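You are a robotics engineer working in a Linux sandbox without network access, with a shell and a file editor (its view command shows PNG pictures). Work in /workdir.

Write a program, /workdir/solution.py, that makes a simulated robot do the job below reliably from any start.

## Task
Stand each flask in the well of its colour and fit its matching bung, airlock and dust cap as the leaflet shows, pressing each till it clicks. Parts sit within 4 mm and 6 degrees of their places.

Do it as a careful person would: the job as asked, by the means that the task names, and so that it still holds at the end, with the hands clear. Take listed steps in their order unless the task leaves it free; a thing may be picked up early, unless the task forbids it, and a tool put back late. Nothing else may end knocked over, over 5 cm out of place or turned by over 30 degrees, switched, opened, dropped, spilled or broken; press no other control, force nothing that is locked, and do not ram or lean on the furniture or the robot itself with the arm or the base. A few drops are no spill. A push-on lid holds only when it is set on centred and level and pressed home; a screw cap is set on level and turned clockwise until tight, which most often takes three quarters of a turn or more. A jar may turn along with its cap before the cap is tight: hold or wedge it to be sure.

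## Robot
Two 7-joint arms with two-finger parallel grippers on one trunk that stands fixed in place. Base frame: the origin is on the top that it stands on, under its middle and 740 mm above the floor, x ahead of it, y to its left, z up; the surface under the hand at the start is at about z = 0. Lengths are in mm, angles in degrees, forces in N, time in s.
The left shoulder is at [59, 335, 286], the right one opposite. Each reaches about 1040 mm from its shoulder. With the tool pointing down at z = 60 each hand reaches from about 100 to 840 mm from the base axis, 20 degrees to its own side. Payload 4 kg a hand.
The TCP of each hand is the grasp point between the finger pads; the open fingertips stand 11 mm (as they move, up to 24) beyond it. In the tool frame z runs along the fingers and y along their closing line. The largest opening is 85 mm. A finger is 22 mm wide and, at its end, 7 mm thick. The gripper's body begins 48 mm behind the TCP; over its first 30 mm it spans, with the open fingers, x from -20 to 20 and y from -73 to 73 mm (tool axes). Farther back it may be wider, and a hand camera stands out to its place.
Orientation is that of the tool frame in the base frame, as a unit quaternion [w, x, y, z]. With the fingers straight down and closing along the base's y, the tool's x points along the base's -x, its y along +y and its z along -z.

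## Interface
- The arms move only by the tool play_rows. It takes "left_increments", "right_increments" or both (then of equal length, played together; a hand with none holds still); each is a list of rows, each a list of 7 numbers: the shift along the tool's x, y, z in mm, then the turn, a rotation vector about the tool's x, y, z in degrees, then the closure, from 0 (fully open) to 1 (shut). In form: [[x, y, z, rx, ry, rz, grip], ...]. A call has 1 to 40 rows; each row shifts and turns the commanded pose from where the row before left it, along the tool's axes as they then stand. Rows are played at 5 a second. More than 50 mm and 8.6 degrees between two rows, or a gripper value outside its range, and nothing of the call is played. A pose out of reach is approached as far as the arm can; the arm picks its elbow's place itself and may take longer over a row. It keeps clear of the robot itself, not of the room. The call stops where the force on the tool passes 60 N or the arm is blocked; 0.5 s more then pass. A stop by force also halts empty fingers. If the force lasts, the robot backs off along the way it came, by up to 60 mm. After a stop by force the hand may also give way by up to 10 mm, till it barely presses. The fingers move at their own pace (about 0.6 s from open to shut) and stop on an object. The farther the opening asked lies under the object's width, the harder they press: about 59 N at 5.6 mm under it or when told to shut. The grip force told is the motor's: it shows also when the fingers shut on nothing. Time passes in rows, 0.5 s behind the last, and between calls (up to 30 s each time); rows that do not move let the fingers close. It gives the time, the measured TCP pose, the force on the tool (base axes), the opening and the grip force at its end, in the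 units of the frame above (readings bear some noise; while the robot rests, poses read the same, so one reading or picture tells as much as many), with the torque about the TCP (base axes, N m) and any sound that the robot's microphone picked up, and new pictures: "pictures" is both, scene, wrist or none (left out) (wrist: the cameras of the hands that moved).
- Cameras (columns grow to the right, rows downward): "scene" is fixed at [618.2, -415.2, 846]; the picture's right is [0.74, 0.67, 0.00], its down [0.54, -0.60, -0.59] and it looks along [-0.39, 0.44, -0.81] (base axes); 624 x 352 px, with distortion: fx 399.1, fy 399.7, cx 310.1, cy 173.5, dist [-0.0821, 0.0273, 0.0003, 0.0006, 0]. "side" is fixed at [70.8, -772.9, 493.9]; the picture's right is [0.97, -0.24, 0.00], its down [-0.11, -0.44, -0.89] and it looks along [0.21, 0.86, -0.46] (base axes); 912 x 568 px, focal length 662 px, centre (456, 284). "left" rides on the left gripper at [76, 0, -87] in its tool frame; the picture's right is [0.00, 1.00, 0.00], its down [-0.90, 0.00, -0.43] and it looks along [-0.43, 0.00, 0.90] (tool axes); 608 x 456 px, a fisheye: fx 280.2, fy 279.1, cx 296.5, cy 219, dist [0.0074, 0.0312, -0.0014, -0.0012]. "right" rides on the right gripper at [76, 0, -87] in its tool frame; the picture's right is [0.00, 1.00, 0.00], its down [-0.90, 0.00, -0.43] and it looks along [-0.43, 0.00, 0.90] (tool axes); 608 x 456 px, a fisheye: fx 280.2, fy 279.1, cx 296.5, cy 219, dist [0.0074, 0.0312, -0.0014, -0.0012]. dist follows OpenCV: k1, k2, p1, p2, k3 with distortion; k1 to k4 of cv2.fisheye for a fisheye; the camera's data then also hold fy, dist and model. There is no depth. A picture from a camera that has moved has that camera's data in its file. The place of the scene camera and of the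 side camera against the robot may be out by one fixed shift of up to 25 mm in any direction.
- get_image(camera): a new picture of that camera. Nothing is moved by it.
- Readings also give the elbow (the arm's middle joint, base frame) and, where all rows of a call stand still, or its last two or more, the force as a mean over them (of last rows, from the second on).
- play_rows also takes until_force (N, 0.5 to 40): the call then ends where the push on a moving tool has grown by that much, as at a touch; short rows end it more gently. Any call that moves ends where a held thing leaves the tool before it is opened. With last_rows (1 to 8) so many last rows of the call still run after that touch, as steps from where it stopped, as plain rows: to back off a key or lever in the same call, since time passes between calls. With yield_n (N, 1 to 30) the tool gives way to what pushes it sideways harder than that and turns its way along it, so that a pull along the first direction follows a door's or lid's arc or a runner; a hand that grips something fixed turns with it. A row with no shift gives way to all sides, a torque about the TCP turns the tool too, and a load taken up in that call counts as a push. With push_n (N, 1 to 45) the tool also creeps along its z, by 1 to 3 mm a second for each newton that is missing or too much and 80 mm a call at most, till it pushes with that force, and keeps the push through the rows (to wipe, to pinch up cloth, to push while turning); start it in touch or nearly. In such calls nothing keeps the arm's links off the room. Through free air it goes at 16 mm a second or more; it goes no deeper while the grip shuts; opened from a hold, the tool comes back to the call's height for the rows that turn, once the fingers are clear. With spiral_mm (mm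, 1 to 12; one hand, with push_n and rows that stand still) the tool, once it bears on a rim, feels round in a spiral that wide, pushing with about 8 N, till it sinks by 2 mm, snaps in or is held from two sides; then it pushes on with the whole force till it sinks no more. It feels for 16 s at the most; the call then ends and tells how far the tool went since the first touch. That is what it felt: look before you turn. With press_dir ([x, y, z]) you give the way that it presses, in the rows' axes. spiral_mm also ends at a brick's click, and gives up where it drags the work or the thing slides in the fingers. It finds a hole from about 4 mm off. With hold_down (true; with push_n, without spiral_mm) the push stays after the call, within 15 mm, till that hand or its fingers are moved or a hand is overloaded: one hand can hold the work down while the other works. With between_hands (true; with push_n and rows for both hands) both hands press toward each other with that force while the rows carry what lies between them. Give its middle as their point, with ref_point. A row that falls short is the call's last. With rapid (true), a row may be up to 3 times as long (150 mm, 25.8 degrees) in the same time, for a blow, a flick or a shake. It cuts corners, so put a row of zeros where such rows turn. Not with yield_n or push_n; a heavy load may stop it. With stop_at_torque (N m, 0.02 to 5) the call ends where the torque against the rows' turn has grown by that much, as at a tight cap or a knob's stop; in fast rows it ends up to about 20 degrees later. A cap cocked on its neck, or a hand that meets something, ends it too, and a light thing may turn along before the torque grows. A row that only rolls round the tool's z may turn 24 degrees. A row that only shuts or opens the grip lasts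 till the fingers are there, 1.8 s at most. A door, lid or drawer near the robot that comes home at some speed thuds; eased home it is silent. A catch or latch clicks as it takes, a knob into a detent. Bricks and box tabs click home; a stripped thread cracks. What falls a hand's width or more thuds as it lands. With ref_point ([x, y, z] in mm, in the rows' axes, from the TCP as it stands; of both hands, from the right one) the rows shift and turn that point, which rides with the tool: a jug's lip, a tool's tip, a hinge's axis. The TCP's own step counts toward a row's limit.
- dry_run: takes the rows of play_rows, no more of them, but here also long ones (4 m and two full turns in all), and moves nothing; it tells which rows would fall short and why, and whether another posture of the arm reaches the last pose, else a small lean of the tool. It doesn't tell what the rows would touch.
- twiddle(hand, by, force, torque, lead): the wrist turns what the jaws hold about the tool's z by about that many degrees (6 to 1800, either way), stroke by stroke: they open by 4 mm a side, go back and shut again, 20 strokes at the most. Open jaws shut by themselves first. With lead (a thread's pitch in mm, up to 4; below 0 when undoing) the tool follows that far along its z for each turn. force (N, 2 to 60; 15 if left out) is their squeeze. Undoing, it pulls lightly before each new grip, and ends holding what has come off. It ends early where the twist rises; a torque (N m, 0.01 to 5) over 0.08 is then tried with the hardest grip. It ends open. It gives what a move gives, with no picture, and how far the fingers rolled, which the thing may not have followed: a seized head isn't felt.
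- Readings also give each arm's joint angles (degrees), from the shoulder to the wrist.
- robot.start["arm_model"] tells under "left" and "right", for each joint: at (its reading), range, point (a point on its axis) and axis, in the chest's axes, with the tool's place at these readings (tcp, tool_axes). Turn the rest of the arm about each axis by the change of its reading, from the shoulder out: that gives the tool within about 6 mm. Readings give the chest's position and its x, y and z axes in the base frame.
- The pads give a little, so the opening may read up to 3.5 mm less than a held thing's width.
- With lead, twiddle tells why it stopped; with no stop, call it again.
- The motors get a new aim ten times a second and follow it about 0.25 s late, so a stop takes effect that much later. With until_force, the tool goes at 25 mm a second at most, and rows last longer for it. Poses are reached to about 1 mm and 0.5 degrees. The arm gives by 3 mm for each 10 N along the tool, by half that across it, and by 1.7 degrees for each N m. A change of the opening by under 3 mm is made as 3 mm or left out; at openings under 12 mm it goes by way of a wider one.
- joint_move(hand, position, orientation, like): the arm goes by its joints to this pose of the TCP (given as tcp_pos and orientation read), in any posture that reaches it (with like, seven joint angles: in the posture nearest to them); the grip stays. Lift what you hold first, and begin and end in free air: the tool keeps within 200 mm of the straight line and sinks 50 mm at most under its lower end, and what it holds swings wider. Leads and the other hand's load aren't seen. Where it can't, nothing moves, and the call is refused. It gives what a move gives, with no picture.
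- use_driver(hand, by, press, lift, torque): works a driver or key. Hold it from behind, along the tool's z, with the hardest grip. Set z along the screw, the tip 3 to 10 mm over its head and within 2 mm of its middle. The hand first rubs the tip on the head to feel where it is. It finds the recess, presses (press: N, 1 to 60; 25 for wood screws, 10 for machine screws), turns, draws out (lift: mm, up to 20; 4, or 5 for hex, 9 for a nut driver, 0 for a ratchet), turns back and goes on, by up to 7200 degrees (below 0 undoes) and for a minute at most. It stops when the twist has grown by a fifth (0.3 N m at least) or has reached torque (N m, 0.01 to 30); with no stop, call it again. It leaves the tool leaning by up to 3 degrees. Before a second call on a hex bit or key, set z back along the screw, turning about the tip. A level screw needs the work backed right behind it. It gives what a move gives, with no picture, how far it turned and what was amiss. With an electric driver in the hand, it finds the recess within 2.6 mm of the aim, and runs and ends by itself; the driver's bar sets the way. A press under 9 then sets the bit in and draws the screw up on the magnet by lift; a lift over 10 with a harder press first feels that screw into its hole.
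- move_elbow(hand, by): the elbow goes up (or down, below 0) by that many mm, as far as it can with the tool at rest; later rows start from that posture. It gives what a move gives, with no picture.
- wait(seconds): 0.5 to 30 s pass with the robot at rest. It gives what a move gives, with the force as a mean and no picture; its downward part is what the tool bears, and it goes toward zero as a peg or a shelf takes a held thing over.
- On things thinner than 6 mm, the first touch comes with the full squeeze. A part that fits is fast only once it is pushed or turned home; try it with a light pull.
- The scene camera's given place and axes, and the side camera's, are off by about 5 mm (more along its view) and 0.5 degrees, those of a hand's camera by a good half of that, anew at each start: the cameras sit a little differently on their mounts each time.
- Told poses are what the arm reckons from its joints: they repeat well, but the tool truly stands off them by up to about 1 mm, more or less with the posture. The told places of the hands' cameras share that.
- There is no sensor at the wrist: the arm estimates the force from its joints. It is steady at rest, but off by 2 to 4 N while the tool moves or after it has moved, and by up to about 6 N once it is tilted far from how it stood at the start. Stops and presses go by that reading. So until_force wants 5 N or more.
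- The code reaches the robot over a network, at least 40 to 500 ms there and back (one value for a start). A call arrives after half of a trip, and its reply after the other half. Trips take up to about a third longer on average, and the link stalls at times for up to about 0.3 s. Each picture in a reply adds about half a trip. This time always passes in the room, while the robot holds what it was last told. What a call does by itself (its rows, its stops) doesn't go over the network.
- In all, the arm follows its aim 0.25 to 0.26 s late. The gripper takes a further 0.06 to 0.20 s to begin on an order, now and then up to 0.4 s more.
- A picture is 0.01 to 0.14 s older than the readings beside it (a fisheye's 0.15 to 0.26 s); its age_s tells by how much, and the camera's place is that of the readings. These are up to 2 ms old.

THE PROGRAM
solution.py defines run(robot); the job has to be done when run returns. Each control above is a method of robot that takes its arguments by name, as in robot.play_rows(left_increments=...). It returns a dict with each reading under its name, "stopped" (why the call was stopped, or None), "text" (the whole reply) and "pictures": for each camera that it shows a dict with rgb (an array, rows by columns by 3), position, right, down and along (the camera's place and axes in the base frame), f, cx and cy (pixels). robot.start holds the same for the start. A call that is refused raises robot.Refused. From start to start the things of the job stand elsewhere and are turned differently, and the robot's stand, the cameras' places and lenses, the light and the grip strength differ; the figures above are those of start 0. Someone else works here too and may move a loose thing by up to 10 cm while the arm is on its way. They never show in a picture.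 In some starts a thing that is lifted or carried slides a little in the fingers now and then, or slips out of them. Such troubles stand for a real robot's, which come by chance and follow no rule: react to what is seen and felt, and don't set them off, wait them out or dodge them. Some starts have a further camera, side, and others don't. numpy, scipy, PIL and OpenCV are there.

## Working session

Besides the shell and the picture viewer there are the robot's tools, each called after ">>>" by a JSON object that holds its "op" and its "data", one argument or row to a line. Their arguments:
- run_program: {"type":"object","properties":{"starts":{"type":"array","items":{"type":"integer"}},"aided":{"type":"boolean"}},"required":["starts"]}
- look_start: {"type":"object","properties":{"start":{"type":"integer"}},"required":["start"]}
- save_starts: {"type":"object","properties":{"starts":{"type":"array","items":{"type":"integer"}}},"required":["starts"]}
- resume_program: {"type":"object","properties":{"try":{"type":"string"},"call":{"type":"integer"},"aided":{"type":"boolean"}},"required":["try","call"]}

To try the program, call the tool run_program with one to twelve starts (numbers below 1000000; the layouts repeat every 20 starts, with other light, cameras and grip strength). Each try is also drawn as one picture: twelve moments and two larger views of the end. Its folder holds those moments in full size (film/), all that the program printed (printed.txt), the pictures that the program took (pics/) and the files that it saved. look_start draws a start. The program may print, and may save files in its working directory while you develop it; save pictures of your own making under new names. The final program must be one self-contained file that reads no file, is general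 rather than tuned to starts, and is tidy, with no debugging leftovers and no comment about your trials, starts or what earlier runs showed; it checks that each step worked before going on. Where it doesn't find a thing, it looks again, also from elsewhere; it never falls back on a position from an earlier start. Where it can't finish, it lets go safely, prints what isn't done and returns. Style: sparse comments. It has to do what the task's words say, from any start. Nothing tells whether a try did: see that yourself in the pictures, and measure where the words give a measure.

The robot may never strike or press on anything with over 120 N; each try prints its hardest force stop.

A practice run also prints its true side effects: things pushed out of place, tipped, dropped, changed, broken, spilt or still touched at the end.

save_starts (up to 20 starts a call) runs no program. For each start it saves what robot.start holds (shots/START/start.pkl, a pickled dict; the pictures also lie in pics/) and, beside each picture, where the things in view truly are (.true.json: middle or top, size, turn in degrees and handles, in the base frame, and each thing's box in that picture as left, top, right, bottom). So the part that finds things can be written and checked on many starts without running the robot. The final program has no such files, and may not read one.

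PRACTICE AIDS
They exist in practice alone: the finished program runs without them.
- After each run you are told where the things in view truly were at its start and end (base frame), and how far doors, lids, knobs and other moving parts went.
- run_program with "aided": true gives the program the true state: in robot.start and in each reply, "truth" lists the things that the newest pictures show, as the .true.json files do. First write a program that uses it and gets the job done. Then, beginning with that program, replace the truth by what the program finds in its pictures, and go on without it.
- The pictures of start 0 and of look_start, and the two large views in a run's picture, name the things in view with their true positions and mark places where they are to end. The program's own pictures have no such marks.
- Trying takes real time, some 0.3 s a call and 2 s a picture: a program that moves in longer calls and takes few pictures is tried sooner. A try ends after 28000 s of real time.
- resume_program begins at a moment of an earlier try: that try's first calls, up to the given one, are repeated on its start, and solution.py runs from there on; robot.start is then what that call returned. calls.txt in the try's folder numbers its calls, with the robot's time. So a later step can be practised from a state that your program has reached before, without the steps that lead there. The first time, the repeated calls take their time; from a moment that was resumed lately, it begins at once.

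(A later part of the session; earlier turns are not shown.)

```bash
cd /workdir && cat src/30_vision.py src/35_fitting.py
```

```text
# ---------------------------------------------------------------- pictures

BOARD_COLOUR = np.array([0.80, 0.70, 0.555])


def ramp(value, zero, one):
    return np.clip((value - zero) / (one - zero), 0, 1)


class Camera:
    """What is learnt of a hand's camera: its colour balance and how it sits on its mount."""

    def __init__(self):
        self.gain = np.array([1.05, 1.04, 1.03]) / 255
        self.mount = np.zeros(6)
        self.doubt = np.array([1.8, 1.8, 4.0, 0.22, 0.22, 0.22])


class View:
    def __init__(self, camera, picture, robot, fingers):
        self.camera, self.picture, self.robot, self.fingers = camera, picture, robot, fingers
        self.told = np.array(picture["position"], float)
        self.told_axes = Rotation.from_matrix(np.column_stack([picture[k] for k in ("right", "down", "along")])).as_matrix()
        self.layers = {}

    origin = property(lambda self: self.told + self.told_axes @ self.camera.mount[:3])
    axes = property(lambda self: self.told_axes @ rotvec(np.radians(self.camera.mount[3:])))

    def project(self, points):
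        lens = self.picture
        local = ((points - self.origin) @ self.axes).astype(np.float32)
        across = np.maximum(np.hypot(local[..., 0], local[..., 1]), 1e-6)
        angle = np.arctan2(across, local[..., 2])
        scale = angle * np.polyval(np.float32([*lens["dist"][3::-1], 1]), np.minimum(angle, 1.3) ** 2) / across
        return local[..., 0] * scale * lens["f"] + lens["cx"], local[..., 1] * scale * lens["fy"] + lens["cy"]

    def sharpness(self, point):
        """From 0 to 1, how much this view can tell about a place."""
        offset = point - self.origin
        return ramp(unit(offset) @ self.told_axes[:, 2], 0.4, 0.6) * np.minimum(1, 340 / norm(offset)) ** 3

    def sample(self, points, *names):
        """The layers' values where the points show; zero outside the picture."""
        count = points[..., 0].size
        maps = [np.resize(m, (count // 512 + 1, 512)) for m in self.project(points.reshape(-1, 3))]
        self.layers = self.layers or self.classify()
        values = [cv2.remap(self.layers[name], *maps, cv2.INTER_LINEAR).reshape(maps[0].size, -1)[:count] for name in names]
        return [v.reshape(points.shape) / np.float32(20000) if name == "rgb" else v.reshape(points.shape[:-1]) / np.float32(255)
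                for name, v in zip(names, values)]

    def classify(self):
        sharp = self.picture["rgb"] * np.float32(self.camera.gain)
        soft = cv2.GaussianBlur(sharp, (0, 0), 0.7)
        hue, saturation, value = cv2.split(cv2.cvtColor(soft, cv2.COLOR_RGB2HSV))
        red, green, blue = cv2.split(soft)
        hue = (hue + 60) % 360 - 60
        vivid = ramp(saturation * value, 0.035, 0.07)
        lit = ramp(value, 0.12, 0.2)

        def hues(low, high, edge):
            return ramp(hue, low - edge, low + edge) * ramp(hue, high + edge, high - edge)

        layers = {
            "red": hues(-30, 17 + 9 * ramp(saturation, 0.55, 0.8), 4) * ramp(saturation, 0.22, 0.36) * ramp(red - green, 0.06, 0.11),
            "green": hues(58, 158, 6) * ramp(saturation, 0.12, 0.2) * vivid * ramp(green - red, 0.0, 0.025),
            "yellow": hues(28, 56, 4) * ramp((2 * green - red - blue) / (green + 0.25), 0.11, 0.19) * ramp(saturation, 0.35, 0.5),
            "cloth": hues(162, 197, 5) * ramp(saturation, 0.25, 0.4) * ramp(green - red, 0.02, 0.05),
            "paper": ramp(saturation, 0.22, 0.15) * ramp(value, 0.3, 0.45) * ramp(red - blue, -0.03, 0.0),
            "pale": ramp(saturation, 0.55, 0.2) * lit,
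        }
        layers["paint"] = np.minimum(sum(layers[name] for name in COLOURS), 1)
        coloured = np.maximum(layers["paint"], layers["cloth"])
        layers["slate"] = ramp(blue - red, -0.02, 0.01) * ramp(value, 0.05, 0.12) * (1 - coloured)
        layers["wood"] = hues(21, 50, 4) * ramp(saturation, 0.18, 0.26) * lit * (1 - coloured)
        layers["seen"] = np.maximum(lit, coloured)
        layers["matt"] = layers["seen"] * (1 - 0.7 * layers["paper"] * (1 - coloured))
        return {name: np.uint8(layer * 255) for name, layer in layers.items()} | {"rgb": np.uint16(sharp * 20000)}


# ---------------------------------------------------------------- fitting parts to pictures

def miss(kind, centre, axis, points, directions):
    """How far rays pass outside the coloured outline of parts (..., 3), as (..., rays); negative inside."""
    middle = points[:1].sum(0)
    points, directions, centre, axis = (np.float32(v) for v in (points - middle, directions, centre - middle, axis))
    cos = axis @ directions.T
    sin = np.sqrt(np.maximum(1 - cos ** 2, 1e-5))
    up = axis @ points.T - (axis * centre).sum(-1)[..., None]
    ahead = (points * directions).sum(-1) - centre @ directions.T
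    along = (up - cos * ahead) / sin
    across = ((axis @ np.cross(points, directions).T - np.cross(axis, centre) @ directions.T) / sin) ** 2
    cos = np.maximum(np.abs(cos), 0.02)
    gap = np.float32(np.inf)
    for radius, low, high in kind.painted:
        beyond = np.abs(along - ((low + high) / 2 - kind.middle) * sin) - (high - low) / 2 * sin
        stretched = (np.maximum(beyond, 0) / cos) ** 2
        size = np.sqrt(across + stretched)
        rim = (size - radius) * (size + 1e-3) / (np.sqrt(across + stretched / cos ** 2) + 1e-3)
        gap = np.minimum(gap, np.maximum(rim, beyond - radius * cos))
    return gap


def screen(view, centre, radius, step):
    """A square of points through the centre that faces the camera, and its two axes."""
    axes = frame_along(centre - view.origin)[:, :2].T
    ticks = np.arange(-radius, radius + step / 2, step)
    return (centre + grid(ticks, ticks) @ axes).reshape(len(ticks), len(ticks), 3), axes


def unhidden(view, points, solids):
    middle, back = points.mean(0), unit(view.origin - points)[:, None]
    far, spread, free = max(norm(view.origin - middle) - 30, 21), norm(points - middle).max(), True
    for group, steps in (([*solids, *view.robot, *view.fingers], np.arange(20, far, 12.0)), (view.fingers, np.arange(2, 40, 3.0))):
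        line = middle + unit(view.origin - middle) * steps[:, None]
        near = [solid for solid in group if solid.distance(line).min() < spread]
        free = free & (clearance(near, points[:, None] + back * steps[:, None], 0.0, most=0.0, table=-np.inf) > -0.5)
    return free & (points[:, 2] + 20 * back[:, 0, 2] > -1)


class Rays:
    """Rays past a place, each with its vote for or against a part of a colour, less those to known things of that colour."""

    def __init__(self, views, colour, centre, radius, step, solids, known, mark, labelled):
        rays = [np.zeros((0, 9))]
        for view in views:
            if view.sharpness(centre) < 0.1:
                continue
            points = screen(view, centre, radius, step)[0].reshape(-1, 3)
            points = points[norm(points - centre) < radius]
            directions = unit(points - view.origin)
            own, wood, paper, seen = view.sample(points, colour, "wood", "paper", "seen")
            against = wood + 0.5 * np.maximum(seen - own - wood - paper, 0) + paper * (0.1 if labelled else 0.5)
            weight = view.sharpness(centre) * step ** 2 * unhidden(view, points, solids)
            on_stand = points + directions * ((STAND_TOP - points[:, 2]) / np.minimum(directions[:, 2], -1e-3))[:, None]
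            weight = weight * (mark.distance(on_stand) > 2.5)
            for other in known:
                weight = weight * (miss(other.kind, other.centre, other.axis, points, directions) > 1.5)
            rays.append(np.column_stack([points, directions, own * weight, against * weight, seen * weight])[seen * weight > 0])
        rays = np.random.default_rng(0).permutation(np.vstack(rays))
        self.points, self.directions, (self.own, self.against, self.seen) = rays[:, :3], rays[:, 3:6], np.float32(rays[:, 6:].T)
        self.step = step

    def gain(self, kind, centres, axes, count):
        inside = np.clip(0.5 - miss(kind, centres, axes, self.points[:count], self.directions[:count]) / self.step, 0, 1)
        return inside @ (self.own - self.against)[:count]

    def match(self, part):
        """From 0 to 1, how well the part's outline and the patch of its colour agree; and the area in sight."""
        if len(self.points) == 0:
            return 0.0, 0.0
        gap = miss(part.kind, part.centre, part.axis, self.points, self.directions)
        inside = np.clip(0.5 - gap / self.step, 0, 1)
        spill = ((1 - inside) * (gap < 9)) @ self.own
        return float(inside @ self.own / (inside @ (self.own + self.against) + spill + 20)), float(inside @ self.seen)


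def rough_fit(rays, part, spread, swing, frame=np.eye(3), count=400):
    """Random search round a guess; spread (mm) and swing (degrees) are given along the frame's axes."""
    random = np.random.default_rng(0)
    centres, axes = part.centre[None], part.axis[None]
    for shrink in (1, 0.45, 0.25, 0.12, 0.06):
        parents = random.integers(len(centres), size=count)
        turns = random.normal(size=(count, 3)) * np.radians(swing) * shrink ** 1.4
        shifts = random.normal(size=(count, 3)) * spread * shrink ** 0.7
        centres = np.vstack([centres, centres[parents] + shifts @ frame.T])
        axes = np.vstack([axes, apply(rotvec(turns @ frame.T), axes[parents])])
        centres[:, 2] = np.maximum(centres[:, 2], part.kind.hang(axes[:, 2]) - 3)
        best = np.argsort(-rays.gain(part.kind, centres, axes, int(1300 / shrink ** 0.4)))[:max(3, int(30 * shrink))]
        centres, axes, count = centres[best], axes[best], max(count * 2 // 3, 60)
    return replace(part, centre=centres[0], axis=axes[0])


def wires(view, part, solids):
    """Points of the part's rims and flanks that the view has in sight, their outward normals and their weights."""
    kind = part.kind
    ring = heading(np.arange(0, 360, 7.5)) @ frame_along(part.axis).T
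    points, tangents, outward = [], [], []
    for radius, height in kind.rims:
        radial = ring[::1 if radius > 12 else 2]
        points.append(part.at(height) + radius * radial)
        tangents.append(np.cross(part.axis, radial) * radius * 2 * np.pi / len(radial))
        outward.append(radial)
    for ((r0, h0), (r1, h1)), sign in itertools.product(kind.flanks, (-1, 1)):
        count = int((h1 - h0) / 2.5) + 1
        shares = (np.arange(count) + 0.5) / count
        to_camera = view.origin - part.at(h0)
        to_camera -= to_camera @ part.axis * part.axis
        lean = min(r0 / max(norm(to_camera), 1e-6), 1)
        radial = lean * unit(to_camera) + sign * np.sqrt(1 - lean ** 2) * np.cross(part.axis, unit(to_camera))
        points.append(part.at(h0 + shares * (h1 - h0)) + np.outer(r0 + shares * (r1 - r0), radial))
        tangents.append(np.tile(((h1 - h0) * part.axis + (r1 - r0) * radial) / count * (lean < 1), (count, 1)))
        outward.append(np.tile(radial, (count, 1)))
    points, tangents, outward = np.vstack(points), np.vstack(tangents), np.vstack(outward)
    back = unit(view.origin - points)
    normals = np.cross(tangents, back)
    normals *= np.sign((normals * outward).sum(-1))[:, None]
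    itself = [Cylinder(part.at(low), part.at(high), radius) for radius, low, high in kind.painted]
    way = points[:, None] + back[:, None] * np.array([1.5, 3, 5, 8, 12, 17, 23, 30, 40, 50, 65, 80])[:, None]
    sight = (np.min([solid.distance(way) for solid in itself], (0, 2)) > -0.3) & unhidden(view, points, solids)
    weights = norm(normals) * sight * view.sharpness(part.centre)
    return points[weights > 0.02], unit(normals[weights > 0.02]), weights[weights > 0.02]


class Edges:
    """For each wire point, how much the pictures look like an edge at offsets (mm) along its normal."""

    def __init__(self, views, part, reach, solids):
        self.step = 0.3 if reach < 4 else 0.5
        self.offsets = np.arange(-reach - 4, reach + 4, self.step)
        rows = [np.zeros((0, 8 + len(self.offsets)))]
        for view in views:
            points, normals, weights = wires(view, part, solids) if view.sharpness(part.centre) > 0.1 else ([], [], [])
            if len(points) == 0:
                continue
            pixel = max(norm(part.centre - view.origin) / view.picture["f"], 0.15 * reach)
            own, rgb, seen = view.sample(points[:, None] + normals[:, None] * self.offsets[:, None], part.colour, "rgb", "seen")
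            slope = ndimage.gaussian_filter1d(rgb, 0.6 * pixel / self.step, axis=1, order=1, mode="nearest") * pixel / self.step
            slope = norm(slope) / (norm(rgb) + 0.25)
            half = max(int(2.5 * pixel / self.step), 1)
            inner, outer = (ndimage.correlate1d(own, np.repeat(side, [half, 1, half]) / half, mode="nearest")
                            for side in ([1, 0, 0], [0, 0, 1]))
            gap = miss(part.kind, part.centre, part.axis, points, unit(points - view.origin))[:, None]
            suits = np.where(gap > 1, 0.5, np.where(gap > -1, np.maximum(inner - outer, 0), np.maximum(inner, outer)))
            floor = 0.7 if part.kind is FLASK else 0.25
            response = slope / (slope + 0.05) * (floor + (1 - floor) * suits)
            weights = weights * (seen[:, :len(self.offsets) // 2].max(1) > 0.3)
            levers = np.radians(np.cross(points - part.centre, normals))
            rows.append(np.column_stack([normals, levers, weights, np.full(len(points), pixel), response]))
        rows = np.vstack(rows)
        self.slopes, self.weights, self.pixels, self.response = rows[:, :6], rows[:, 6], rows[:, 7], rows[:, 8:]

    def score(self, changes):
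        """Summed response after small changes (..., shift and turn) of the pose."""
        cells = np.clip(np.rint((changes @ self.slopes.T - self.offsets[0]) / self.step), 0, len(self.offsets) - 1).astype(int)
        return self.response[np.arange(len(self.weights)), cells] @ self.weights

    def nearest(self, change):
        """How far the nearest edge lies from each point after a change, and how far to trust that."""
        now = found = self.slopes @ change
        for _ in range(2):
            window = np.exp(-0.5 * ((self.offsets - found[:, None]) / (1.3 * self.pixels[:, None])) ** 2)
            share = self.response ** 4 * window + 1e-12
            found = share @ self.offsets / share.sum(1)
        strength = (self.response * share).sum(1) / share.sum(1)
        return found - now, self.weights * strength ** 2 / (1 + ((found - now) / self.pixels) ** 2) / (self.pixels ** 2 + 0.3)


def fine_fit(part, views, spread, swing, frame=np.eye(3), solids=(), reaches=(5, 2.5)):
    """Moves a part onto the edges in the views, and tells how clear those are.

    The guess holds to within spread (mm) and swing (degrees) along the frame's axes.
    """
    doubt = np.concatenate([np.broadcast_to(spread, 3), np.broadcast_to(swing, 3)]) + 1e-3
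    both = np.kron(np.eye(2), frame)
    random, total, fit, clarity = np.random.default_rng(0), np.zeros(6), part, 0.0
    for reach in reaches:
        edges = Edges(views, fit, reach, solids)
        if edges.weights.sum() < 15:
            return part, 0.0
        edges.slopes = edges.slopes @ both
        scale = np.minimum(doubt, np.repeat([reach / 2, np.degrees(reach / part.kind.extent) / 1.5], 3))
        best = np.zeros((1, 6))
        for shrink in (1, 0.6, 0.35, 0.2):
            tries = np.vstack([best, best[random.integers(len(best), size=300)] + random.normal(size=(300, 6)) * scale * shrink])
            best = tries[np.argsort(0.5 * (((total + tries) / doubt) ** 2).sum(-1) - edges.score(tries))[:10]]
        change = best[0]
        for _ in range(4):
            errors, weights = edges.nearest(change)
            change = change + np.linalg.solve(edges.slopes.T * weights @ edges.slopes + np.diag(doubt ** -2.0),
                                              edges.slopes.T @ (weights * errors) - (total + change) / doubt ** 2)
        total, clarity = total + change, edges.score(change) / edges.weights.sum()
        shift, twist = (both @ change).reshape(2, 3)
        fit = replace(fit, centre=fit.centre + shift, axis=rotvec(np.radians(twist)) @ fit.axis)
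    return fit, float(clarity)
```

```bash
cd /workdir && cat src/40_scene.py
```

```text
# ---------------------------------------------------------------- what is where

TABLE_X, TABLE_Y = np.arange(-120, 800, 3.0), np.arange(-780, 740, 3.0)


def agreement(views, points, *names, among="seen"):
    """For each layer, the share of the views that show it at the points."""
    sums = np.zeros((len(names) + 1, len(points)), np.float32)
    for view in views:
        weight = view.sharpness(points)
        near = np.flatnonzero(weight > 0.05)
        if len(near):
            sums[:, near] += np.array(view.sample(points[near], *names, among)) * weight[near]
    return sums[:-1] / (sums[-1] + 0.1)


def border(half, inset, count=60):
    x, y = half - inset
    corners = np.array([(x, y), (-x, y), (-x, -y), (x, -y), (x, y)])
    lengths = np.cumsum([0, x, y, x, y])
    return np.column_stack([np.interp(np.linspace(0, lengths[-1], count, endpoint=False), lengths, c) for c in corners.T])


def find_spot(views, pattern, xs, ys, yaws):
    """Best place and score of a pattern: (layer, height, points that should show it, points that should not)."""
    maps = [agreement(views, grid(TABLE_X, TABLE_Y, [z]), name).reshape(len(TABLE_X), -1) for name, z, _, _ in pattern]

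    def lookup(image, spots, points):
        x, y = np.moveaxis(spots[:, None, :2] + points @ transposed(turn(2, spots[:, 2])[:, :2, :2]), -1, 0)
        return cv2.remap(image, np.float32(y - TABLE_Y[0]) / 3, np.float32(x - TABLE_X[0]) / 3, cv2.INTER_LINEAR).mean(1)

    spots, step = grid(xs, ys, yaws), np.array([v[1] - v[0] for v in (xs, ys, yaws)], float)
    for _ in range(6):
        scores = np.concatenate([np.mean([lookup(image, chunk, yes) - lookup(image, chunk, no)
                                          for image, (_, _, yes, no) in zip(maps, pattern)], 0)
                                 for chunk in np.array_split(spots, len(spots) // 10000 + 1)])
        best, step = spots[np.argsort(-scores)[:8]], step / 2
        spots = np.unique((best[:, None] + grid(*[(-1, 0, 1)] * 3) * step).reshape(-1, 3), axis=0)
    return Spot(*best[0]), scores.max()


def mark_centre(view, stand, along, colour):
    """Where a view shows the middle of a well's mark, in the camera's axes; None unless all of it shows."""
    us, vs = np.arange(-44, 44.1, 0.5), np.arange(-16, 16.1, 0.5)
    points = stand.point(grid(us + along, vs + MARK_OFFSET, [STAND_TOP])).reshape(len(us), len(vs), 3)
    shown = view.sample(points, colour)[0]
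    blobs, count = ndimage.label(shown > 0.3)
    if count == 0 or view.sharpness(points.mean((0, 1))) < 0.5:
        return None
    blob = blobs == 1 + np.bincount(blobs.ravel())[1:].argmax()
    length, width = np.sqrt(12 * stand.local(points[blob])[:, :2].var(0))
    if not (60.5 < length < 66.5 and 8.5 < width < 14.5):
        return None
    return (np.average(points[blob], 0, shown[blob]) - view.origin) @ view.axes


def mark_offset(view, stand, along, colour, sight=None):
    """How far from its reckoned place a view shows a well's mark; None unless all of it shows."""
    sight = mark_centre(view, stand, along, colour) if sight is None else sight
    if sight is None:
        return None
    ray = view.axes @ sight
    return view.origin + ray * (STAND_TOP - view.origin[2]) / ray[2] - stand.point([along, MARK_OFFSET, STAND_TOP])


class Scene:
    def __init__(self):
        self.board = self.stand = self.leaflet = None
        self.wells = {}
        self.supports, self.cloth = [], []
        self.parts = {}
        self.fitted = set()
        self.mirages = []

    def walls(self):
        """The ends of the table, with a margin that is given up as far as a part is seen to lie in it."""
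        corner = np.array([self.board.x + 440, self.board.y + 585] if self.board else [700, 555])
        x, y = np.minimum(np.vstack([corner] + [part.skin()[:, :2] for part in self.parts.values()]).max(0), corner + 20)
        return [Box([x + 500, 0, 500], [500, 3000, 1500]), Box([0, y + 500, 500], [3000, 500, 1500]),
                Box([400, corner[1] - 1750, 0], [600, 500, 200])]

    def leaflet_solids(self):
        half = np.array([LEAFLET_HALF_WIDTH, LEAFLET_RUN / 2, LEAFLET_HEIGHT / 2])
        return [Wedge(self.leaflet.point([0, half[1], half[2]]), half, self.leaflet.rot),
                self.leaflet.box([0, LEAFLET_RUN + 25, 60], [LEAFLET_HALF_WIDTH, 30, 60])]

    def solids(self, without=()):
        """All that is in the way, less the parts with these keys."""
        if self.stand is None:
            return MAST + self.walls() + [Wedge([500, 0, 135], [450, 75, 140], turn(2, -90)), Box([650, 0, 0], [75, 450, 275]),
                                          Box([300, 0, 0], [300, 700, 140])]
        loose = [solid for key, part in self.parts.items() if key not in without for solid in part.solids()]
        return MAST + self.walls() + self.leaflet_solids() + self.supports + self.cloth + loose

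    def well(self, colour):
        return self.stand.point([self.wells[colour], 0, 0])

    def seated(self, kind, colour):
        return Part(kind, colour, self.well(colour) + (kind.seat + kind.middle) * UP, UP)

    def find_stand(self, views):
        """The stand, the place of each colour's well on it, and a score. A known stand whose marks show where they were is kept."""
        def mark(along):
            return grid(along + np.array([-22, 0, 22]), [MARK_OFFSET])

        def shown(stand, along):
            return agreement(views, stand.point(np.column_stack([mark(along), np.full(3, STAND_TOP)])), *COLOURS).mean(1)

        if self.stand is not None and len({along for _, along, _ in self.sights(views, self.stand)}) > 1:
            return self.stand, self.wells, 1.0
        places = np.array([-1, 0, 1]) * WELL_PITCH
        marks = {colour: mark(along) for colour, along in self.wells.items()} or {"paint": np.vstack([mark(along) for along in places])}
        stand, score = find_spot(
            views, [("slate", STAND_TOP, border(STAND_HALF, 14, 24), border(STAND_HALF, -10, 24))]
            + [(layer, STAND_TOP, points, points * [1, -1]) for layer, points in marks.items()],
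            np.arange(120, 600, 9), np.arange(-380, 450, 9), np.arange(0, 360, 5))
        order = optimize.linear_sum_assignment([-shown(stand, along) for along in places])[1]
        return stand, self.wells or {COLOURS[colour]: along for colour, along in zip(order, places)}, score

    def sights(self, views, stand):
        """Where the views show whole marks near their reckoned places."""
        sights = [(view, along, mark_centre(view, stand, along, colour)) for view in views for colour, along in self.wells.items()]
        return [sight for sight in sights if sight[2] is not None]

    def find_fixtures(self, views):
        """Finds board, stand, leaflet and cloth; tells whether they all showed."""
        board, board_score = find_spot(
            views, [("pale", BOARD_TOP, np.vstack([border(BOARD_HALF, i) for i in (3, 9)]),
                     np.vstack([border(BOARD_HALF, -i) for i in (3, 9)]))],
            np.arange(150, 470, 8), np.arange(-200, 280, 8), np.arange(-114, -65, 3))
        self.balance(views, board)
        stand, wells, stand_score = self.find_stand(views)
        foot, ends = np.linspace(-200, 200, 30), np.array([-1, 1]) * LEAFLET_HALF_WIDTH
        sides = [("paper", z, grid(np.outer(ends, (0.96, 0.98)).ravel(), [z * LEAFLET_RUN / LEAFLET_HEIGHT]),
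                  grid(np.outer(ends, (1.02, 1.04)).ravel(), [z * LEAFLET_RUN / LEAFLET_HEIGHT])) for z in (20, 50, 90)]
        leaflet, leaflet_score = find_spot(
            views, [("paper", 3, grid(foot, (3, 8)), grid(foot, (-3, -8)))] * 3 + sides,
            np.arange(330, 660, 6), np.arange(-280, 300, 9), np.arange(-120, -59, 2))
        if DEBUG: print("  fixtures", np.round([board_score, stand_score, leaflet_score], 2))
        if board_score < 0.08 or stand_score < 0.35 or leaflet_score < 0.2:
            return False
        self.board, self.leaflet, self.wells = board, leaflet, wells
        self.stand = self.calibrate(views, stand)
        self.supports = [board.box([0, 0, 0], [*BOARD_HALF, BOARD_TOP]), board.box([232.5, 25, 0], [57.5, 60, RACK_TOP]),
                         self.stand.box([0, 0, 0], [*STAND_HALF, STAND_TOP])]
        self.parts |= {key: self.seated(*key) for key in self.fitted}
        self.find_cloth(views)
        return True

    @staticmethod
    def balance(views, board):
        points = board.point(grid(np.arange(-300, 301, 15), np.arange(-120, 121, 15), [BOARD_TOP]))
        for camera in {view.camera for view in views}:
            own = [view for view in views if view.camera is camera]
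            shown = np.vstack([rgb[wood > 0.5] for rgb, wood in (view.sample(points, "rgb", "wood") for view in own)])
            if len(shown) > 300:
                camera.gain = camera.gain * BOARD_COLOUR / np.median(shown, 0)
                for view in own:
                    view.layers = {}

    def calibrate(self, views, stand):
        """Adjusts the stand's place and the cameras' mounts till all views agree on the marks."""
        cameras, sights = list({view.camera: 0 for view in views}), self.sights(views, stand)
        start = np.concatenate([[stand.x, stand.y, stand.yaw]] + [camera.mount for camera in cameras])
        doubt = np.concatenate([[5, 5, 3]] + [camera.doubt for camera in cameras])

        def errors(values):
            for camera, mount in zip(cameras, values[3:].reshape(-1, 6)):
                camera.mount = mount
            misses = [mark_offset(view, Spot(*values[:3]), along, None, sight)[:2] / 0.55 for view, along, sight in sights]
            return np.concatenate([np.arcsinh(misses).ravel(), (values - start) / doubt])

        best = optimize.least_squares(errors, start, diff_step=None, x_scale=doubt).x
        errors(best)
        for camera in cameras:
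            if sum(sight[0].camera is camera for sight in sights) > 6:
                camera.doubt = np.repeat([0.2, 0.03], 3)
        return Spot(*best[:3])

    def find_cloth(self, views):
        floor = grid(TABLE_X, TABLE_Y, [3])
        floor = floor[(agreement(views, floor, "cloth")[0] > 0.5) & (floor[:, 0] > self.board.x - 400)]
        points = (floor[:, None] + np.multiply.outer(np.arange(0, 120, 3), UP)).reshape(-1, 3)
        points = points[agreement(views, points, "cloth")[0] > 0.7] if len(floor) > 100 else []
        self.cloth = [Voxels(points, 3.0)] if len(points) > 100 else []

    def screens(self, part):
        """What may hide a part from a camera."""
        others = [other for key, other in self.parts.items() if key != (part.kind, part.colour) and other.kind is FLASK]
        return MAST + self.supports + self.leaflet_solids() + [
            Cylinder(other.at(3), other.at(84), 27) for other in others]

    def rays(self, views, part, margin, step=None):
        known = [other for (kind, colour), other in self.parts.items() if colour == part.colour and kind is not part.kind]
        mark = self.stand.box([self.wells[part.colour], MARK_OFFSET, STAND_TOP], [*MARK_HALF, 0])
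        return Rays(views, part.colour, part.centre, part.kind.extent + margin, step or part.kind.extent / 11,
                    self.screens(part), known, mark, part.kind is FLASK)

    def floor(self, point):
        """The height of the surface under a point."""
        return max([0.0] + [box.half[2] for box in self.supports if box.distance(point * [1, 1, 0]) < 0])

    def rest_poses(self, part):
        """The ways in which a part may lie still near this pose."""
        kind, yaw, poses = part.kind, yaw_of(part.axis), []
        for floor in {self.floor(part.centre + 7 * side) for side in heading(np.arange(0, 360, 90))}:
            holed = (kind, floor) in ((FLASK, STAND_TOP), (AIRLOCK, RACK_TOP))
            poses += [replace(part, axis=heading(yaw + back, tilt), centre=np.array([*part.centre[:2], floor + height]))
                      for tilt, height in kind.rests + holed * ((0, kind.middle - kind.entry),)
                      for back in ((0, 180) if tilt % 180 else (0,))]
        return [pose for pose in poses if abs(pose.centre[2] - part.centre[2]) < 8 + 0.25 * kind.extent]

    def rests(self, part):
        return any(norm(rest.centre - part.centre) < 1.5 and angle_between(rest.axis, part.axis) < 1 for rest in self.rest_poses(part))

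    def leans(self, part):
        """Whether a part touches two things or more, as one does that lies aslant."""
        skin = part.skin()
        others = [other.solids() for key, other in self.parts.items() if key != (part.kind, part.colour)]
        groups = [[solid] for solid in self.supports + self.cloth] + [self.leaflet_solids(), MAST] + others
        gaps = [skin[:, 2].min()] + [min(solid.distance(skin).min() for solid in group) for group in groups]
        return np.sum(np.array(gaps) < 3.5) > 1 and min(gaps[:4]) > -5

    def wrong_way(self, views, cap):
        """Whether a cap's pose has its ends mixed up: the top shows even, the hollow end with a dark inner wall."""
        ring = heading(np.arange(0, 360, 15)) @ frame_along(cap.axis).T
        disc, votes = np.multiply.outer(np.sqrt(np.linspace(10, 190, 10)), ring).reshape(-1, 3), 0.01 * cap.axis[2]
        for view in views:
            side = unit(view.origin - cap.centre) @ cap.axis
            face = cap.at(CAP.length * (side > 0)) + disc
            rgb, own, seen = view.sample(face, "rgb", cap.colour, "seen")
            if abs(side) > 0.25 and own.sum() > 0.95 * seen.sum() > 0.7 * len(face) and unhidden(view, face, self.screens(cap)).all():
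                dark, bright = np.percentile(rgb.sum(-1), (12, 75))
                votes += view.sharpness(cap.centre) * np.sign(side) * np.clip(dark / bright - 0.6, -0.2, 0.2)
        return votes < 0

    def outline_fit(self, views, guess):
        """The pose near a guessed place whose outline suits the patch of its colour best, and how well it does."""
        rays = self.rays(views, guess, 14)
        if len(rays.points) < 50:
            return guess, 0.0
        part = rough_fit(rays, guess, guess.kind.extent / 7, 120)
        return part, rays.match(part)[0]

    def best_pose(self, views, loose):
        """Tries the rest poses near an outline fit and free ones; the best and its score."""
        rays, screens, fits = self.rays(views, loose, 14, loose.kind.extent / 14), self.screens(loose), []
        least = rays.match(loose)[0] - 0.15
        for rest in self.rest_poses(loose):
            rest = rough_fit(rays, rest, np.array([3, 3, 0]), (0, 0, 40), count=100)
            if rays.match(rest)[0] > least:
                rest, clarity = fine_fit(rest, views, (10, 10, 0.2), (0, 0, 20), solids=screens)
                sunk = clearance(self.supports, rest.skin(), 0.0) < -4 and rest.axis[2] < 0.99
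                fits.append((rest, clarity * (0.7 if sunk else 1)))
        for way in (loose, loose.reversed()):
            way, clarity = fine_fit(rough_fit(rays, way, 2, 12, count=100), views, 20, 30, solids=screens, reaches=(5, 3, 2))
            apart = all(angle_between(way.axis, rest.axis) > 7 or norm(way.centre - rest.centre) > 5 for rest, _ in fits)
            fits.append((way, clarity * (0.95 if apart and self.leans(way) else 0.75)))
        if DEBUG: print("      ", loose.kind.name, [(round(angle_between(w.axis, UP)), round(np.degrees(np.arctan2(w.axis[1], w.axis[0]))), round(rays.match(w)[0], 2), round(float(c), 2)) for w, c in fits])
        fits = [(way, clarity * (0.6 if way.kind is CAP and self.wrong_way(views, way) else 1)) for way, clarity in fits]
        return max(((way, np.sqrt(clarity) * rays.match(way)[0]) for way, clarity in fits), key=lambda fit: fit[1])

    def missing(self):
        return len(self.parts) < len(KINDS) * len(COLOURS)

    def forget(self, views, near, radius):
        """Drops the loose parts near a place, and the fitted ones that the views show to be gone."""
        for key, part in list(self.parts.items()):
            if key in self.fitted:
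                match, area = self.rays(views, part, 14).match(part)
                if match > 0.15 or area < 300:
                    continue
                self.fitted.remove(key)
            elif norm((part.centre - near)[:2]) > radius:
                continue
            del self.parts[key]

    def denies(self, views, part):
        """Whether the views show that a part is not at a pose: neither its colour nor its edges single that pose out."""
        match, area = self.rays(views, part, 14).match(part)
        if DEBUG: print("denies", part, round(match, 2))
        if match > 0.7 or area < 150:
            return False
        here, *beside = (fine_fit(replace(part, centre=part.centre + shift), views, (2, 2, 0.5), 0.5, solids=self.screens(part), reaches=(3,))[1]
                         for shift in (0, *14 * heading(np.arange(0, 360, 60))))
        if DEBUG: print("denies", np.round([here, max(beside)], 2))
        return here < max(0.22, 1.08 * max(beside))

    def sits(self, part, within=3.5):
        """Whether a part stands in its place, though maybe not pressed home."""
        off = part.at([0, part.kind.length]) - self.seated(*part.key).at([0, part.kind.length])
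        return norm(off[:, :2]).max() < within and np.abs(off[:, 2]).max() < max(0.5 * part.kind.entry, within)

    def refined(self, views, part):
        """A known part's pose from close views."""
        spread, swing = ((3, 3, 0.2), (0, 0, 5)) if self.rests(part) else (2, 4)
        return fine_fit(part, views, spread, swing, solids=self.screens(part), reaches=(4, 2))[0]

    def berths(self, part):
        """Poses on free, level ground in which a part may be set down, the better ones first."""
        xs, ys = np.arange(-160, 170, 20) + self.board.x, np.arange(-420, 430, 20) + self.board.y
        points = grid(xs, ys, [20])
        things = [solid for solid in self.solids(without=[part.key]) if solid is not self.supports[0]]
        room = clearance(things, points[:, None], 0.0, most=90, table=-np.inf) - part.kind.extent
        level = np.abs(box_distance(np.abs(self.board.local(points)[:, :2]) - BOARD_HALF)) > part.kind.extent + 8
        merit = np.where(level & (room > 15), room - 0.05 * norm(points - [self.board.x, self.board.y, 0]), -np.inf)
        spots = []
        while len(spots) < 4 and merit.max() > -np.inf:
            spots.append(points[merit.argmax()])
            merit[norm(points - spots[-1]) < 70] = -np.inf
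        for tilt, height in part.kind.rests:
            for spot, yaw in itertools.product(spots, (0, 180, 90, 270, 45, 135, 225, 315) if tilt else (0,)):
                if tilt < 100 and tilt != 63:
                    yield replace(part, centre=np.array([*spot[:2], self.floor(spot) + height]), axis=heading(yaw, tilt))

    def find_parts(self, views):
        """Looks for all parts whose place is not known."""
        for (under, kind), colour in itertools.product(zip(KINDS, KINDS[1:]), COLOURS):
            if (under, colour) in self.fitted and (kind, colour) not in self.parts:
                part, score = self.identify(views, colour, [kind], self.seated(kind, colour).centre + 6 * UP)
                if score > 0.42 and part.centre[2] > kind.seat + kind.middle - 5:
                    self.parts[part.key] = part
        xs, ys = np.arange(-390, 440, 6) + self.board.x, np.arange(-700, 600, 6) + self.board.y
        points = grid(xs, ys, (7, 15, 23, 31, 40, 50, 60, 70))
        over = clearance(self.supports + self.cloth, points[:, None], 0.0)
        free = (over > 3) & (clearance(MAST, points[:, None], 0.0) > 3) & (
            clearance(self.leaflet_solids(), points[:, None] + UP * 5, 0.0) > 10)
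        shown = dict(zip(COLOURS, agreement(views, points, *COLOURS, among="matt") * free))
        for kinds, blur, highest in (([FLASK], (7, 7, 3), 70), ([BUNG, AIRLOCK, CAP], (3, 3, 1), 32)):
            for colour in COLOURS:
                known = [solid for part in self.parts.values() for solid in part.solids()]
                heat = shown[colour] ** 2 * (clearance(known, points[:, None] + UP * 0.1, 0.0) > 5)
                heat = ndimage.uniform_filter(heat.reshape(len(xs), len(ys), -1), blur).ravel() * (over < highest)
                self.pick_out(views, colour, [kind for kind in kinds if (kind, colour) not in self.parts], points, heat)

    def identify(self, views, colour, kinds, seed):
        """Which of the kinds lies at a place: its pose and score."""
        views = sorted(views, key=lambda view: -view.sharpness(seed) * view.sample(seed[None], "seen")[0][0])[:8]
        outlines = sorted((self.outline_fit(views, Part(kind, colour, seed, UP)) for kind in kinds), key=lambda fit: -fit[1])
        best = outlines[0][0], 0.0
        for loose, match in outlines:
            if match > max(0.45, outlines[0][1] - 0.15, best[1] / 0.75):
                best = max(best, self.best_pose(views, loose), key=lambda fit: fit[1])
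        if DEBUG: print("   seed", colour, seed.round(), [(p.kind.name, round(m, 2)) for p, m in outlines], best[0].kind.name, round(float(best[1]), 2))
        return best

    def pick_out(self, views, colour, kinds, points, heat):
        """Tries the hottest places in turn; doubtful ones are tried again once the clear ones are known."""
        doubtful = []
        for _ in range(len(kinds) + 4):
            if heat.max() < 0.12 or not kinds:
                break
            seed = points[heat.argmax()]
            part, score = self.identify(views, colour, kinds, seed)
            score -= 0.12 * (self.doubts(part) > 0)
            heat[norm(points - seed) < 25] = 0
            if score > (0.4 if part.kind is FLASK else 0.52):
                kinds = self.accept(part, kinds)
                heat[np.min([solid.distance(points) for solid in part.solids()], 0) < 16] = 0
            elif score > 0.28:
                doubtful.append((score, seed))
        for _, seed in sorted(doubtful, key=lambda entry: -entry[0]):
            if kinds:
                part, score = self.identify(views, colour, kinds, seed)
                kinds = self.accept(part, kinds) if score > 0.33 else kinds

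    def doubts(self, part):
        """How often a close look has failed to confirm a part at this place."""
        return sum(other.colour == part.colour and norm(other.centre - part.centre) < 25 for other in self.mirages)

    def accept(self, part, kinds):
        taken = self.supports + [solid for other in self.parts.values() for solid in other.solids()]
        if clearance(taken, part.centre[None], 0.0) < 3:
            return kinds
        self.parts[part.key] = part
        return [kind for kind in kinds if kind is not part.kind]
```

```bash
cd /workdir && cat src/45_planning.py src/50_hand.py
```

```text
# ---------------------------------------------------------------- planning grasps

HOVER = 75.0
ROLLS = turn(2, np.arange(0, 360, 15))
FINGER_ROOM = {8.0: 0.0, 5.0: 1.0, 3.0: 3.0}   # room left beside a part by the open fingers: its cost


@dataclass(frozen=True, eq=False)
class Grasp:
    part: Part       # in the tool's frame
    width: float
    cost: float

    @property
    def endwise(self):
        return abs(self.part.axis[1]) > 0.7


@dataclass(frozen=True, eq=False)
class Stance:
    """A pose of the tool in which it holds a part, with a clear way straight up."""
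    grasp: Grasp
    position: np.ndarray
    rot: np.ndarray
    opening: float
    cost: float
    posture: np.ndarray = None   # at hovering height


def pad_contact(part, disc):
    """How long a line of the disc surely lies between the pads, and the middle of that line."""
    radius, low, high = disc
    line = part.at(np.arange(low + 0.25, high, 0.5))
    shifted = line + np.array([(2, 0, 0), (-2, 0, 0), (0, 0, 1.5), (0, 0, -1.5)])[:, None]
    depth = fingertip_reach(2 * radius) - shifted[..., 2]
    inside = (np.abs(shifted[..., 0]) < PAD_HALF_WIDTH) & (depth > 0) & (depth < PAD_LENGTH)
    return inside.sum(1).min() / 2, line[inside.any(0)].mean(0) if inside.any() else line[0]


def fouls(part, width, solids):
    """Whether the tool, shut on a part, comes too near to the part's wider sections or to solids in the tool's frame."""
    balls = tool_balls(width)
    own = [Cylinder(part.at(low), part.at(high), radius - 3.5 * (radius < width / 2 + 0.4)) for radius, low, high in part.kind.body]
    return clearance(own + solids, balls[:, :3], balls[:, 3], table=-np.inf) < 2.5


@functools.cache
def grasps_of(kind):
    """All sound ways to hold a kind, cheapest first."""
    found = []
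    for disc, slant in itertools.product(kind.grips, np.arange(-165, 181, 15)):
        radius, low, high = disc
        axis, tip, span = turn(1, 180 - slant) @ UP, fingertip_reach(2 * radius), (high - low) / 2
        xs = np.arange(-4, 5) * (2 + span * abs(axis[0]) / 4)
        for x, depth in itertools.product(xs, np.arange(-span * abs(axis[2]) // 1, 22 + span * abs(axis[2]), 1.5 + span / 15)):
            part = Part(kind, "", np.array([x, 0, tip - depth]) + (kind.middle - low - span) * axis, axis)
            contact, middle = pad_contact(part, disc)
            if contact >= 5 and not fouls(part, 2 * radius, []):
                lever = abs((part.centre - middle) @ axis) * abs(axis[0]) if kind is FLASK or radius < 5 else 0
                cost = 50 / contact + 0.03 * middle[0] ** 2 + 0.04 * abs(tip - 12 - middle[2]) + 4 * lever / contact + radius / 6
                found += [Grasp(part, 2 * radius, cost)] * bool(cost < 22)
    if kind is not FLASK:
        for x, skew, side, depth in grid((0, -3, 3, -6, 6), (0, -10, 10), (-90, 90), (5, 8, 11)):
            axis = heading(side + skew)
            centre = [x, 0, fingertip_reach(kind.length) - depth] + (kind.middle - kind.length / 2) * axis
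            found.append(Grasp(Part(kind, "", centre, axis), kind.length, 12 + 30 / depth + abs(x) / 2 + abs(skew) / 3))
    return sorted(found, key=lambda grasp: grasp.cost)


def below(part):
    """The solids on which a part sits when fitted, wherever it is now."""
    under = KINDS[:KINDS.index(part.kind)]
    return [solid for kind in under for solid in
            replace(part, kind=kind, centre=part.at(kind.seat + kind.middle - part.kind.seat)).solids()]


@functools.cache
def fitting_grasps(kind):
    return [replace(grasp, cost=grasp.cost + 0.5 * (angle_between(grasp.part.axis, -UP) / 40) ** 2) for grasp in grasps_of(kind)
            if not grasp.endwise and grasp.part.axis[2] < 0.3 and not fouls(grasp.part, grasp.width, below(grasp.part))]


def stances(part, grasps, ground, solids, avoid=()):
    """Clear stances at a part, about cheapest first, one for each way the tool can be turned."""
    held = np.array([[grasp.part.centre, grasp.part.axis] for grasp in grasps])
    rots = frame_along(part.axis) @ ROLLS @ transposed(frame_along(held[:, 1]))[:, None]
    positions = part.centre - apply(rots, held[:, None, 0])
    tilts = angle_between(rots[..., 2], -UP)
    costs = np.array([grasp.cost for grasp in grasps])[:, None] + (tilts / 40) ** 2
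    for position, rot in avoid:
        costs = costs + 6 * (norm(positions - position) < 25) * (np.einsum("...ij,ij", rots, rot) > 2.85)
    for i, grasp in enumerate(grasps):
        tips = grid((-11, 11), (-grasp.width / 2, grasp.width / 2), [fingertip_reach(grasp.width)])
        costs[i, (placed(tips, positions[i], rots[i])[..., 2].min(-1) < max(part.skin()[:, 2].min() - 10, 1.5)) | (tilts[i] > 106)] = np.inf
    order = np.column_stack(np.unravel_index(np.argsort(costs, axis=None), costs.shape))[:np.isfinite(costs).sum()]
    solids = [solid for solid in solids if solid.distance(part.centre[None])[0] < 480]
    done = set()

    def gap(balls, position, rot, others, heights):
        centres = placed(balls, position + np.multiply.outer(heights, UP), rot)
        low = clearance(ground, centres[0], balls[:, 3], most=4) + 1.5
        return low if low < 3.5 else clearance(others, centres.reshape(-1, 3), np.tile(balls[:, 3], len(heights)), 12, -np.inf) + 1

    for i, j in order:
        grasp, position, rot = grasps[i], positions[i, j], rots[i, j]
        key = (j, grasp.width, *np.round(held[i, 1], 2))
        if key in done:
            continue
        shut = gap(tool_balls(grasp.width), position, rot, solids, [0.0])
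        if shut < 3.5:
            continue
        for room, cost in FINGER_ROOM.items():
            opening = min(grasp.width + 2 * room, FULL_OPENING)
            wide = gap(tool_balls(opening), position, rot, solids + part.solids(shrink=3), [0, 8, 18, 32, 50, HOVER])
            if wide >= 3.5:
                done.add(key)
                yield Stance(grasp, position, rot, opening, costs[i, j] + cost + 12 / (min(shut, wide) - 1))
                break


def reached(arm, options, solids, start):
    """The cheapest of the stances, with the posture for it, when the arm comes from a posture; or None."""
    if not options:
        return None
    positions, rots = np.array([s.position for s in options]), np.array([s.rot for s in options])
    low, high = arm.postures(positions, rots), arm.postures(positions + HOVER * UP, rots)
    costs = np.array([s.cost for s in options])[:, None] + (arm.strain(low) + arm.strain(high)) / 40
    swing = norm(arm.forward((high + start) / 2)[0] - (positions[:, None] + HOVER * UP + arm.forward(start)[0]) / 2)
    costs = np.nan_to_num(costs + swing / 60 + np.abs(high - start).max(-1) / 90 + (np.abs(high - low).max(-1) / 25) ** 2, nan=np.inf, posinf=np.inf)
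    for i, j in np.column_stack(np.unravel_index(np.argsort(costs, axis=None), costs.shape))[:min(np.isfinite(costs).sum(), 120)]:
        if np.abs(high[i, j] - low[i, j]).max() < 60 and arm.gap(np.array([low[i, j], high[i, j]]), solids, BODY_BALLS).min() > 6:
            return replace(options[i], cost=costs[i, j], posture=high[i, j])
    return None


class Planner:
    """Finds a hand, and its stances, to take one part and put it somewhere."""

    def __init__(self, scene, part, hands, avoid=(), gone=()):
        self.part, self.hands, self.avoid = part, hands, avoid
        gone = [part.key, *gone]
        self.ground = scene.supports[:1]
        self.things = [solid for solid in scene.solids(without=gone) if solid is not self.ground[0]]
        self.solids = self.things + hands[0].arm.trunk(6) + hands[0].other.arm.trunk(6)
        self.on_top = [solid for key, other in scene.parts.items() if key not in gone for solid in other.solids(shrink=4)]

    def buried(self):
        return clearance(self.on_top, (self.part.skin() + np.multiply.outer([8, 20, 40], UP)[:, None]).reshape(-1, 3), 0.0, table=-np.inf) < 0

    def room(self, hand):
        """What an arm has to keep off while the other one is parked."""
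        other = hand.other.arm
        return self.ground + self.things + other.column + other.solids(other.parked, rough_tool_balls(FULL_OPENING))

    def can_take(self):
        picks = list(itertools.islice(stances(self.part, grasps_of(self.part.kind), self.ground, self.solids), 30))
        return not self.buried() and any(reached(hand.arm, picks, self.room(hand), hand.posture) for hand in self.hands)

    def placing(self, hand, goal):
        """A stance in which a hand puts what it holds at the goal, or None."""
        grasp = hand.grasp if hand.grasp.endwise else replace(hand.grasp, part=replace(
            hand.grasp.part, centre=hand.grasp.part.centre * [1, 0, 1], axis=unit(hand.grasp.part.axis * [1, 0, 1])))
        return reached(hand.arm, list(stances(goal, [grasp], self.ground, self.solids)), self.room(hand), hand.posture)

    def best(self, grasps, goal):
        """The cheapest (hand, pick, place), or None."""
        best, least, found = None, np.inf, 0
        places = functools.cache(lambda grasp: list(stances(goal, [grasp], self.ground, self.solids)))
        for pick in stances(self.part, grasps, self.ground, self.solids, self.avoid):
            if found > 5 * least - 80 or pick.cost + pick.grasp.cost > least + 3:
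                break
            for hand in self.hands if places(pick.grasp) else ():
                take = reached(hand.arm, [pick], self.room(hand), hand.posture)
                if take is not None and take.cost + min(place.cost for place in places(pick.grasp)) < least:
                    place = reached(hand.arm, places(pick.grasp), self.room(hand), take.posture)
                    if place is not None and take.cost + place.cost < least:
                        best, least = (hand, take, place), take.cost + place.cost
                found += take is not None and best is not None
        return best


# ---------------------------------------------------------------- moving a hand

class Setback(Exception):
    """A step did not work out; the job goes on from a fresh look."""


class Refusal(Setback):
    """The robot declined a call and did not move."""


class NoWay(Setback):
    """No clear way leads to a posture."""


class Link:
    """The robot with its newest readings."""

    def __init__(self, robot):
        self.robot, self.start, self.reply = robot, robot.start, robot.start
        self.clicks = 0

    def call(self, control, **arguments):
        try:
            reply = getattr(self.robot, control)(**arguments)
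        except self.robot.Refused as refusal:
            raise Refusal(f"{control} was refused: {refusal}") from refusal
        if control != "get_image":
            self.reply = reply
            self.clicks += any(sound in str(reply.get("heard")) for sound in ("snap", "click"))
        return reply


class Hand:
    def __init__(self, link, name):
        self.link, self.name = link, name
        self.arm = Arm(link.start["arm_model"][name], np.array(link.start["chest position"]))
        self.camera = Camera()
        self.other = None
        self.closure = 0.0
        self.grasp = None

    def reading(self, key):
        return np.array(self.link.reply[f"{self.name}_{key}"], float)

    position = property(lambda self: self.reading("tcp_pos"))
    posture = property(lambda self: self.reading("joint angles"))
    push = property(lambda self: self.reading("force")[2])
    opening = property(lambda self: float(self.reading("opening")))
    rot = property(lambda self: Rotation.from_quat(np.roll(self.reading("orientation"), -1)).as_matrix())
    held = property(lambda self: self.grasp.part.moved(self.position, self.rot))

    def holds(self):
        return self.reading("gripper_force") > 6 and self.opening > 4

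    def check_hold(self):
        if self.grasp is not None and not self.holds():
            raise Setback(f"the {self.grasp.part} left the fingers")

    def pose_for(self, goal):
        """The pose nearest to the present one in which the held part is at a goal."""
        rot = least_turn(self.held.axis, goal.axis) @ self.rot
        return goal.centre - rot @ self.grasp.part.centre, rot

    def balls(self):
        balls = rough_tool_balls(self.opening)
        return balls if self.grasp is None else np.vstack([balls, self.grasp.part.balls()])

    def solids(self):
        return self.arm.column + self.arm.solids(self.posture, self.balls())

    def bulk(self):
        """The arm and the gripper without its fingers."""
        balls = tool_balls(round(self.opening))
        return self.arm.column + self.arm.solids(self.posture, balls[balls[:, 3] > 5])

    def fingers(self):
        middles = grid([0], np.array([-1, 1]) * (self.opening / 2 + 7), [fingertip_reach(self.opening) - 22])
        return [Box(self.position + self.rot @ middle, [11.5, 7, 22.5], self.rot) for middle in middles]

    def look(self):
        picture = self.link.call("get_image", camera=self.name)["pictures"][self.name]
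        return View(self.camera, picture, self.other.bulk() + self.arm.column, self.fingers() + self.other.fingers())

    def play(self, rows, **options):
        rows = [[float(v) for v in (*row, self.closure)] for row in rows]
        return self.link.call("play_rows", **{f"{self.name}_increments": rows}, **options)

    def shift(self, shift, rot=None, step=20.0, **options):
        """A straight shift (base axes) during which the tool turns to rot; tells whether it was stopped."""
        now = self.rot
        twist = np.zeros(3) if rot is None else Rotation.from_matrix(now.T @ rot).as_rotvec()
        count = int(np.clip(np.ceil(max(norm(shift) / step, np.degrees(norm(twist)) / 5)), 1, 38))
        rows = [[*(shift @ now @ rotvec(twist * i / count) / count), *np.degrees(twist / count)] for i in range(count)]
        stopped = self.play(rows + [np.zeros(6)], **options)["stopped"]
        self.check_hold()
        return bool(stopped)

    def reach(self, position, rot, within=0.5):
        """Goes straight to a pose nearby."""
        for _ in range(3):
            if norm(position - self.position) < within and np.einsum("ij,ij", rot, self.rot) > 2.9998:
                return
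            if self.shift(position - self.position, rot):
                break
        if norm(position - self.position) > 2.5:
            raise Setback(f"the {self.name} hand was held up")

    def lower(self, depth, force, step=3.0):
        """Goes down till it touches something, by this much at most; tells whether it touched."""
        goal, rest = self.position - depth * UP, self.push
        for _ in range(4):
            before = self.position
            if not self.shift((goal - before) * UP, step=step, until_force=force):
                return self.position[2] > goal[2] + 1.5 and self.push > rest + 3
            if before[2] - self.position[2] < 1.0 or self.push > rest + 0.7 * force:
                break
        return True

    def come_down(self, position, rot):
        """Lines up over a pose and goes down to it, unless something is in the way."""
        self.reach(np.append(position[:2], max(self.position[2], position[2])), rot, within=0.8)
        if self.lower(self.position[2] - position[2], 8, step=5) and self.position[2] > position[2] + 2.5:
            raise Setback(f"something is in the way of the {self.name} hand")

    def ease(self, rest):
        """Backs off till the push is light."""
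        for _ in range(6):
            if self.push < rest + 6:
                return
            self.shift(0.3 * (self.push - rest - 2) * UP)

    def press(self, rest, lowest, clicks):
        """Presses down till there have been more clicks than this; tells whether there were."""
        while self.link.clicks == clicks and self.push < min(rest + 50, 54) and self.position[2] > lowest:
            before = self.position[2], self.push
            step = np.clip((rest + 56 - self.push) * 0.12, 1.0, 3.5)
            if self.shift(-step * UP, step=1.8) or self.position[2] > before[0] - 0.05 and self.push < before[1] + 0.05:
                break
        self.ease(rest)
        return self.link.clicks > clicks

    def grip(self, opening):
        closure, self.closure = self.closure, float(np.clip(1 - opening / FULL_OPENING, 0, 1))
        if closure != self.closure:
            self.play(np.zeros((2, 6)))

    def hop(self, posture, splits=4):
        """A joint move, split up where the tool would leave the straight line or the robot declines it."""
        start = self.posture
        track, rots = self.arm.forward(np.linspace(start, posture, 11))[:2]
        try:
            if norm(track - np.linspace(track[0], track[-1], 11)).max() > 110 or track[:, 2].min() < min(track[[0, -1], 2]) - 30:
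                raise Refusal("the way bends too much")
            self.link.call("joint_move", hand=self.name, position=track[-1].tolist(), like=posture.tolist(),
                           orientation=np.roll(Rotation.from_matrix(rots[-1]).as_quat(), 1).tolist())
        except Refusal:
            if splits and np.abs(posture - start).max() > 12:
                self.hop((start + posture) / 2, splits - 1)
                return self.hop(posture, splits - 1)
            self.shift(track[-1] - self.position, rots[-1])
        self.check_hold()
        if self.link.reply["stopped"] or norm(self.position - track[-1]) > 8:
            raise Setback(f"the {self.name} arm was held up")

    def travel(self, posture, solids):
        """Goes to a posture by a clear way, which is planned anew if the arm picks another posture on it."""
        for _ in range(4):
            path = self.arm.route(self.posture, posture, solids + self.other.solids(), self.balls())
            if path is None:
                break
            for via in path:
                self.hop(via)
                if via is posture:
                    return
                if np.abs(self.posture - via).max() > 15:
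                    break
        raise NoWay(f"no clear way for the {self.name} arm")

    def best_posture(self, positions, rots, solids, costs=0.0):
        """The handiest clear posture for one of these poses, or None."""
        ways = self.arm.postures(positions, rots)
        costs = (self.arm.strain(ways) + np.abs(ways - self.posture).max(-1) * 0.5 + np.asarray(costs)[..., None]).ravel()
        ways, solids = ways.reshape(-1, 7), solids + self.other.solids()
        for i in np.argsort(costs)[:min(np.isfinite(costs).sum(), 400)]:
            if self.arm.gap(ways[i], solids, self.balls()) > 15:
                return ways[i]
        return None

    def park(self, solids):
        if np.abs(self.posture - self.arm.parked)[:6].max() > 8:
            self.travel(np.append(self.arm.parked[:6], np.clip(self.posture[6], -100, 100)), solids)
```

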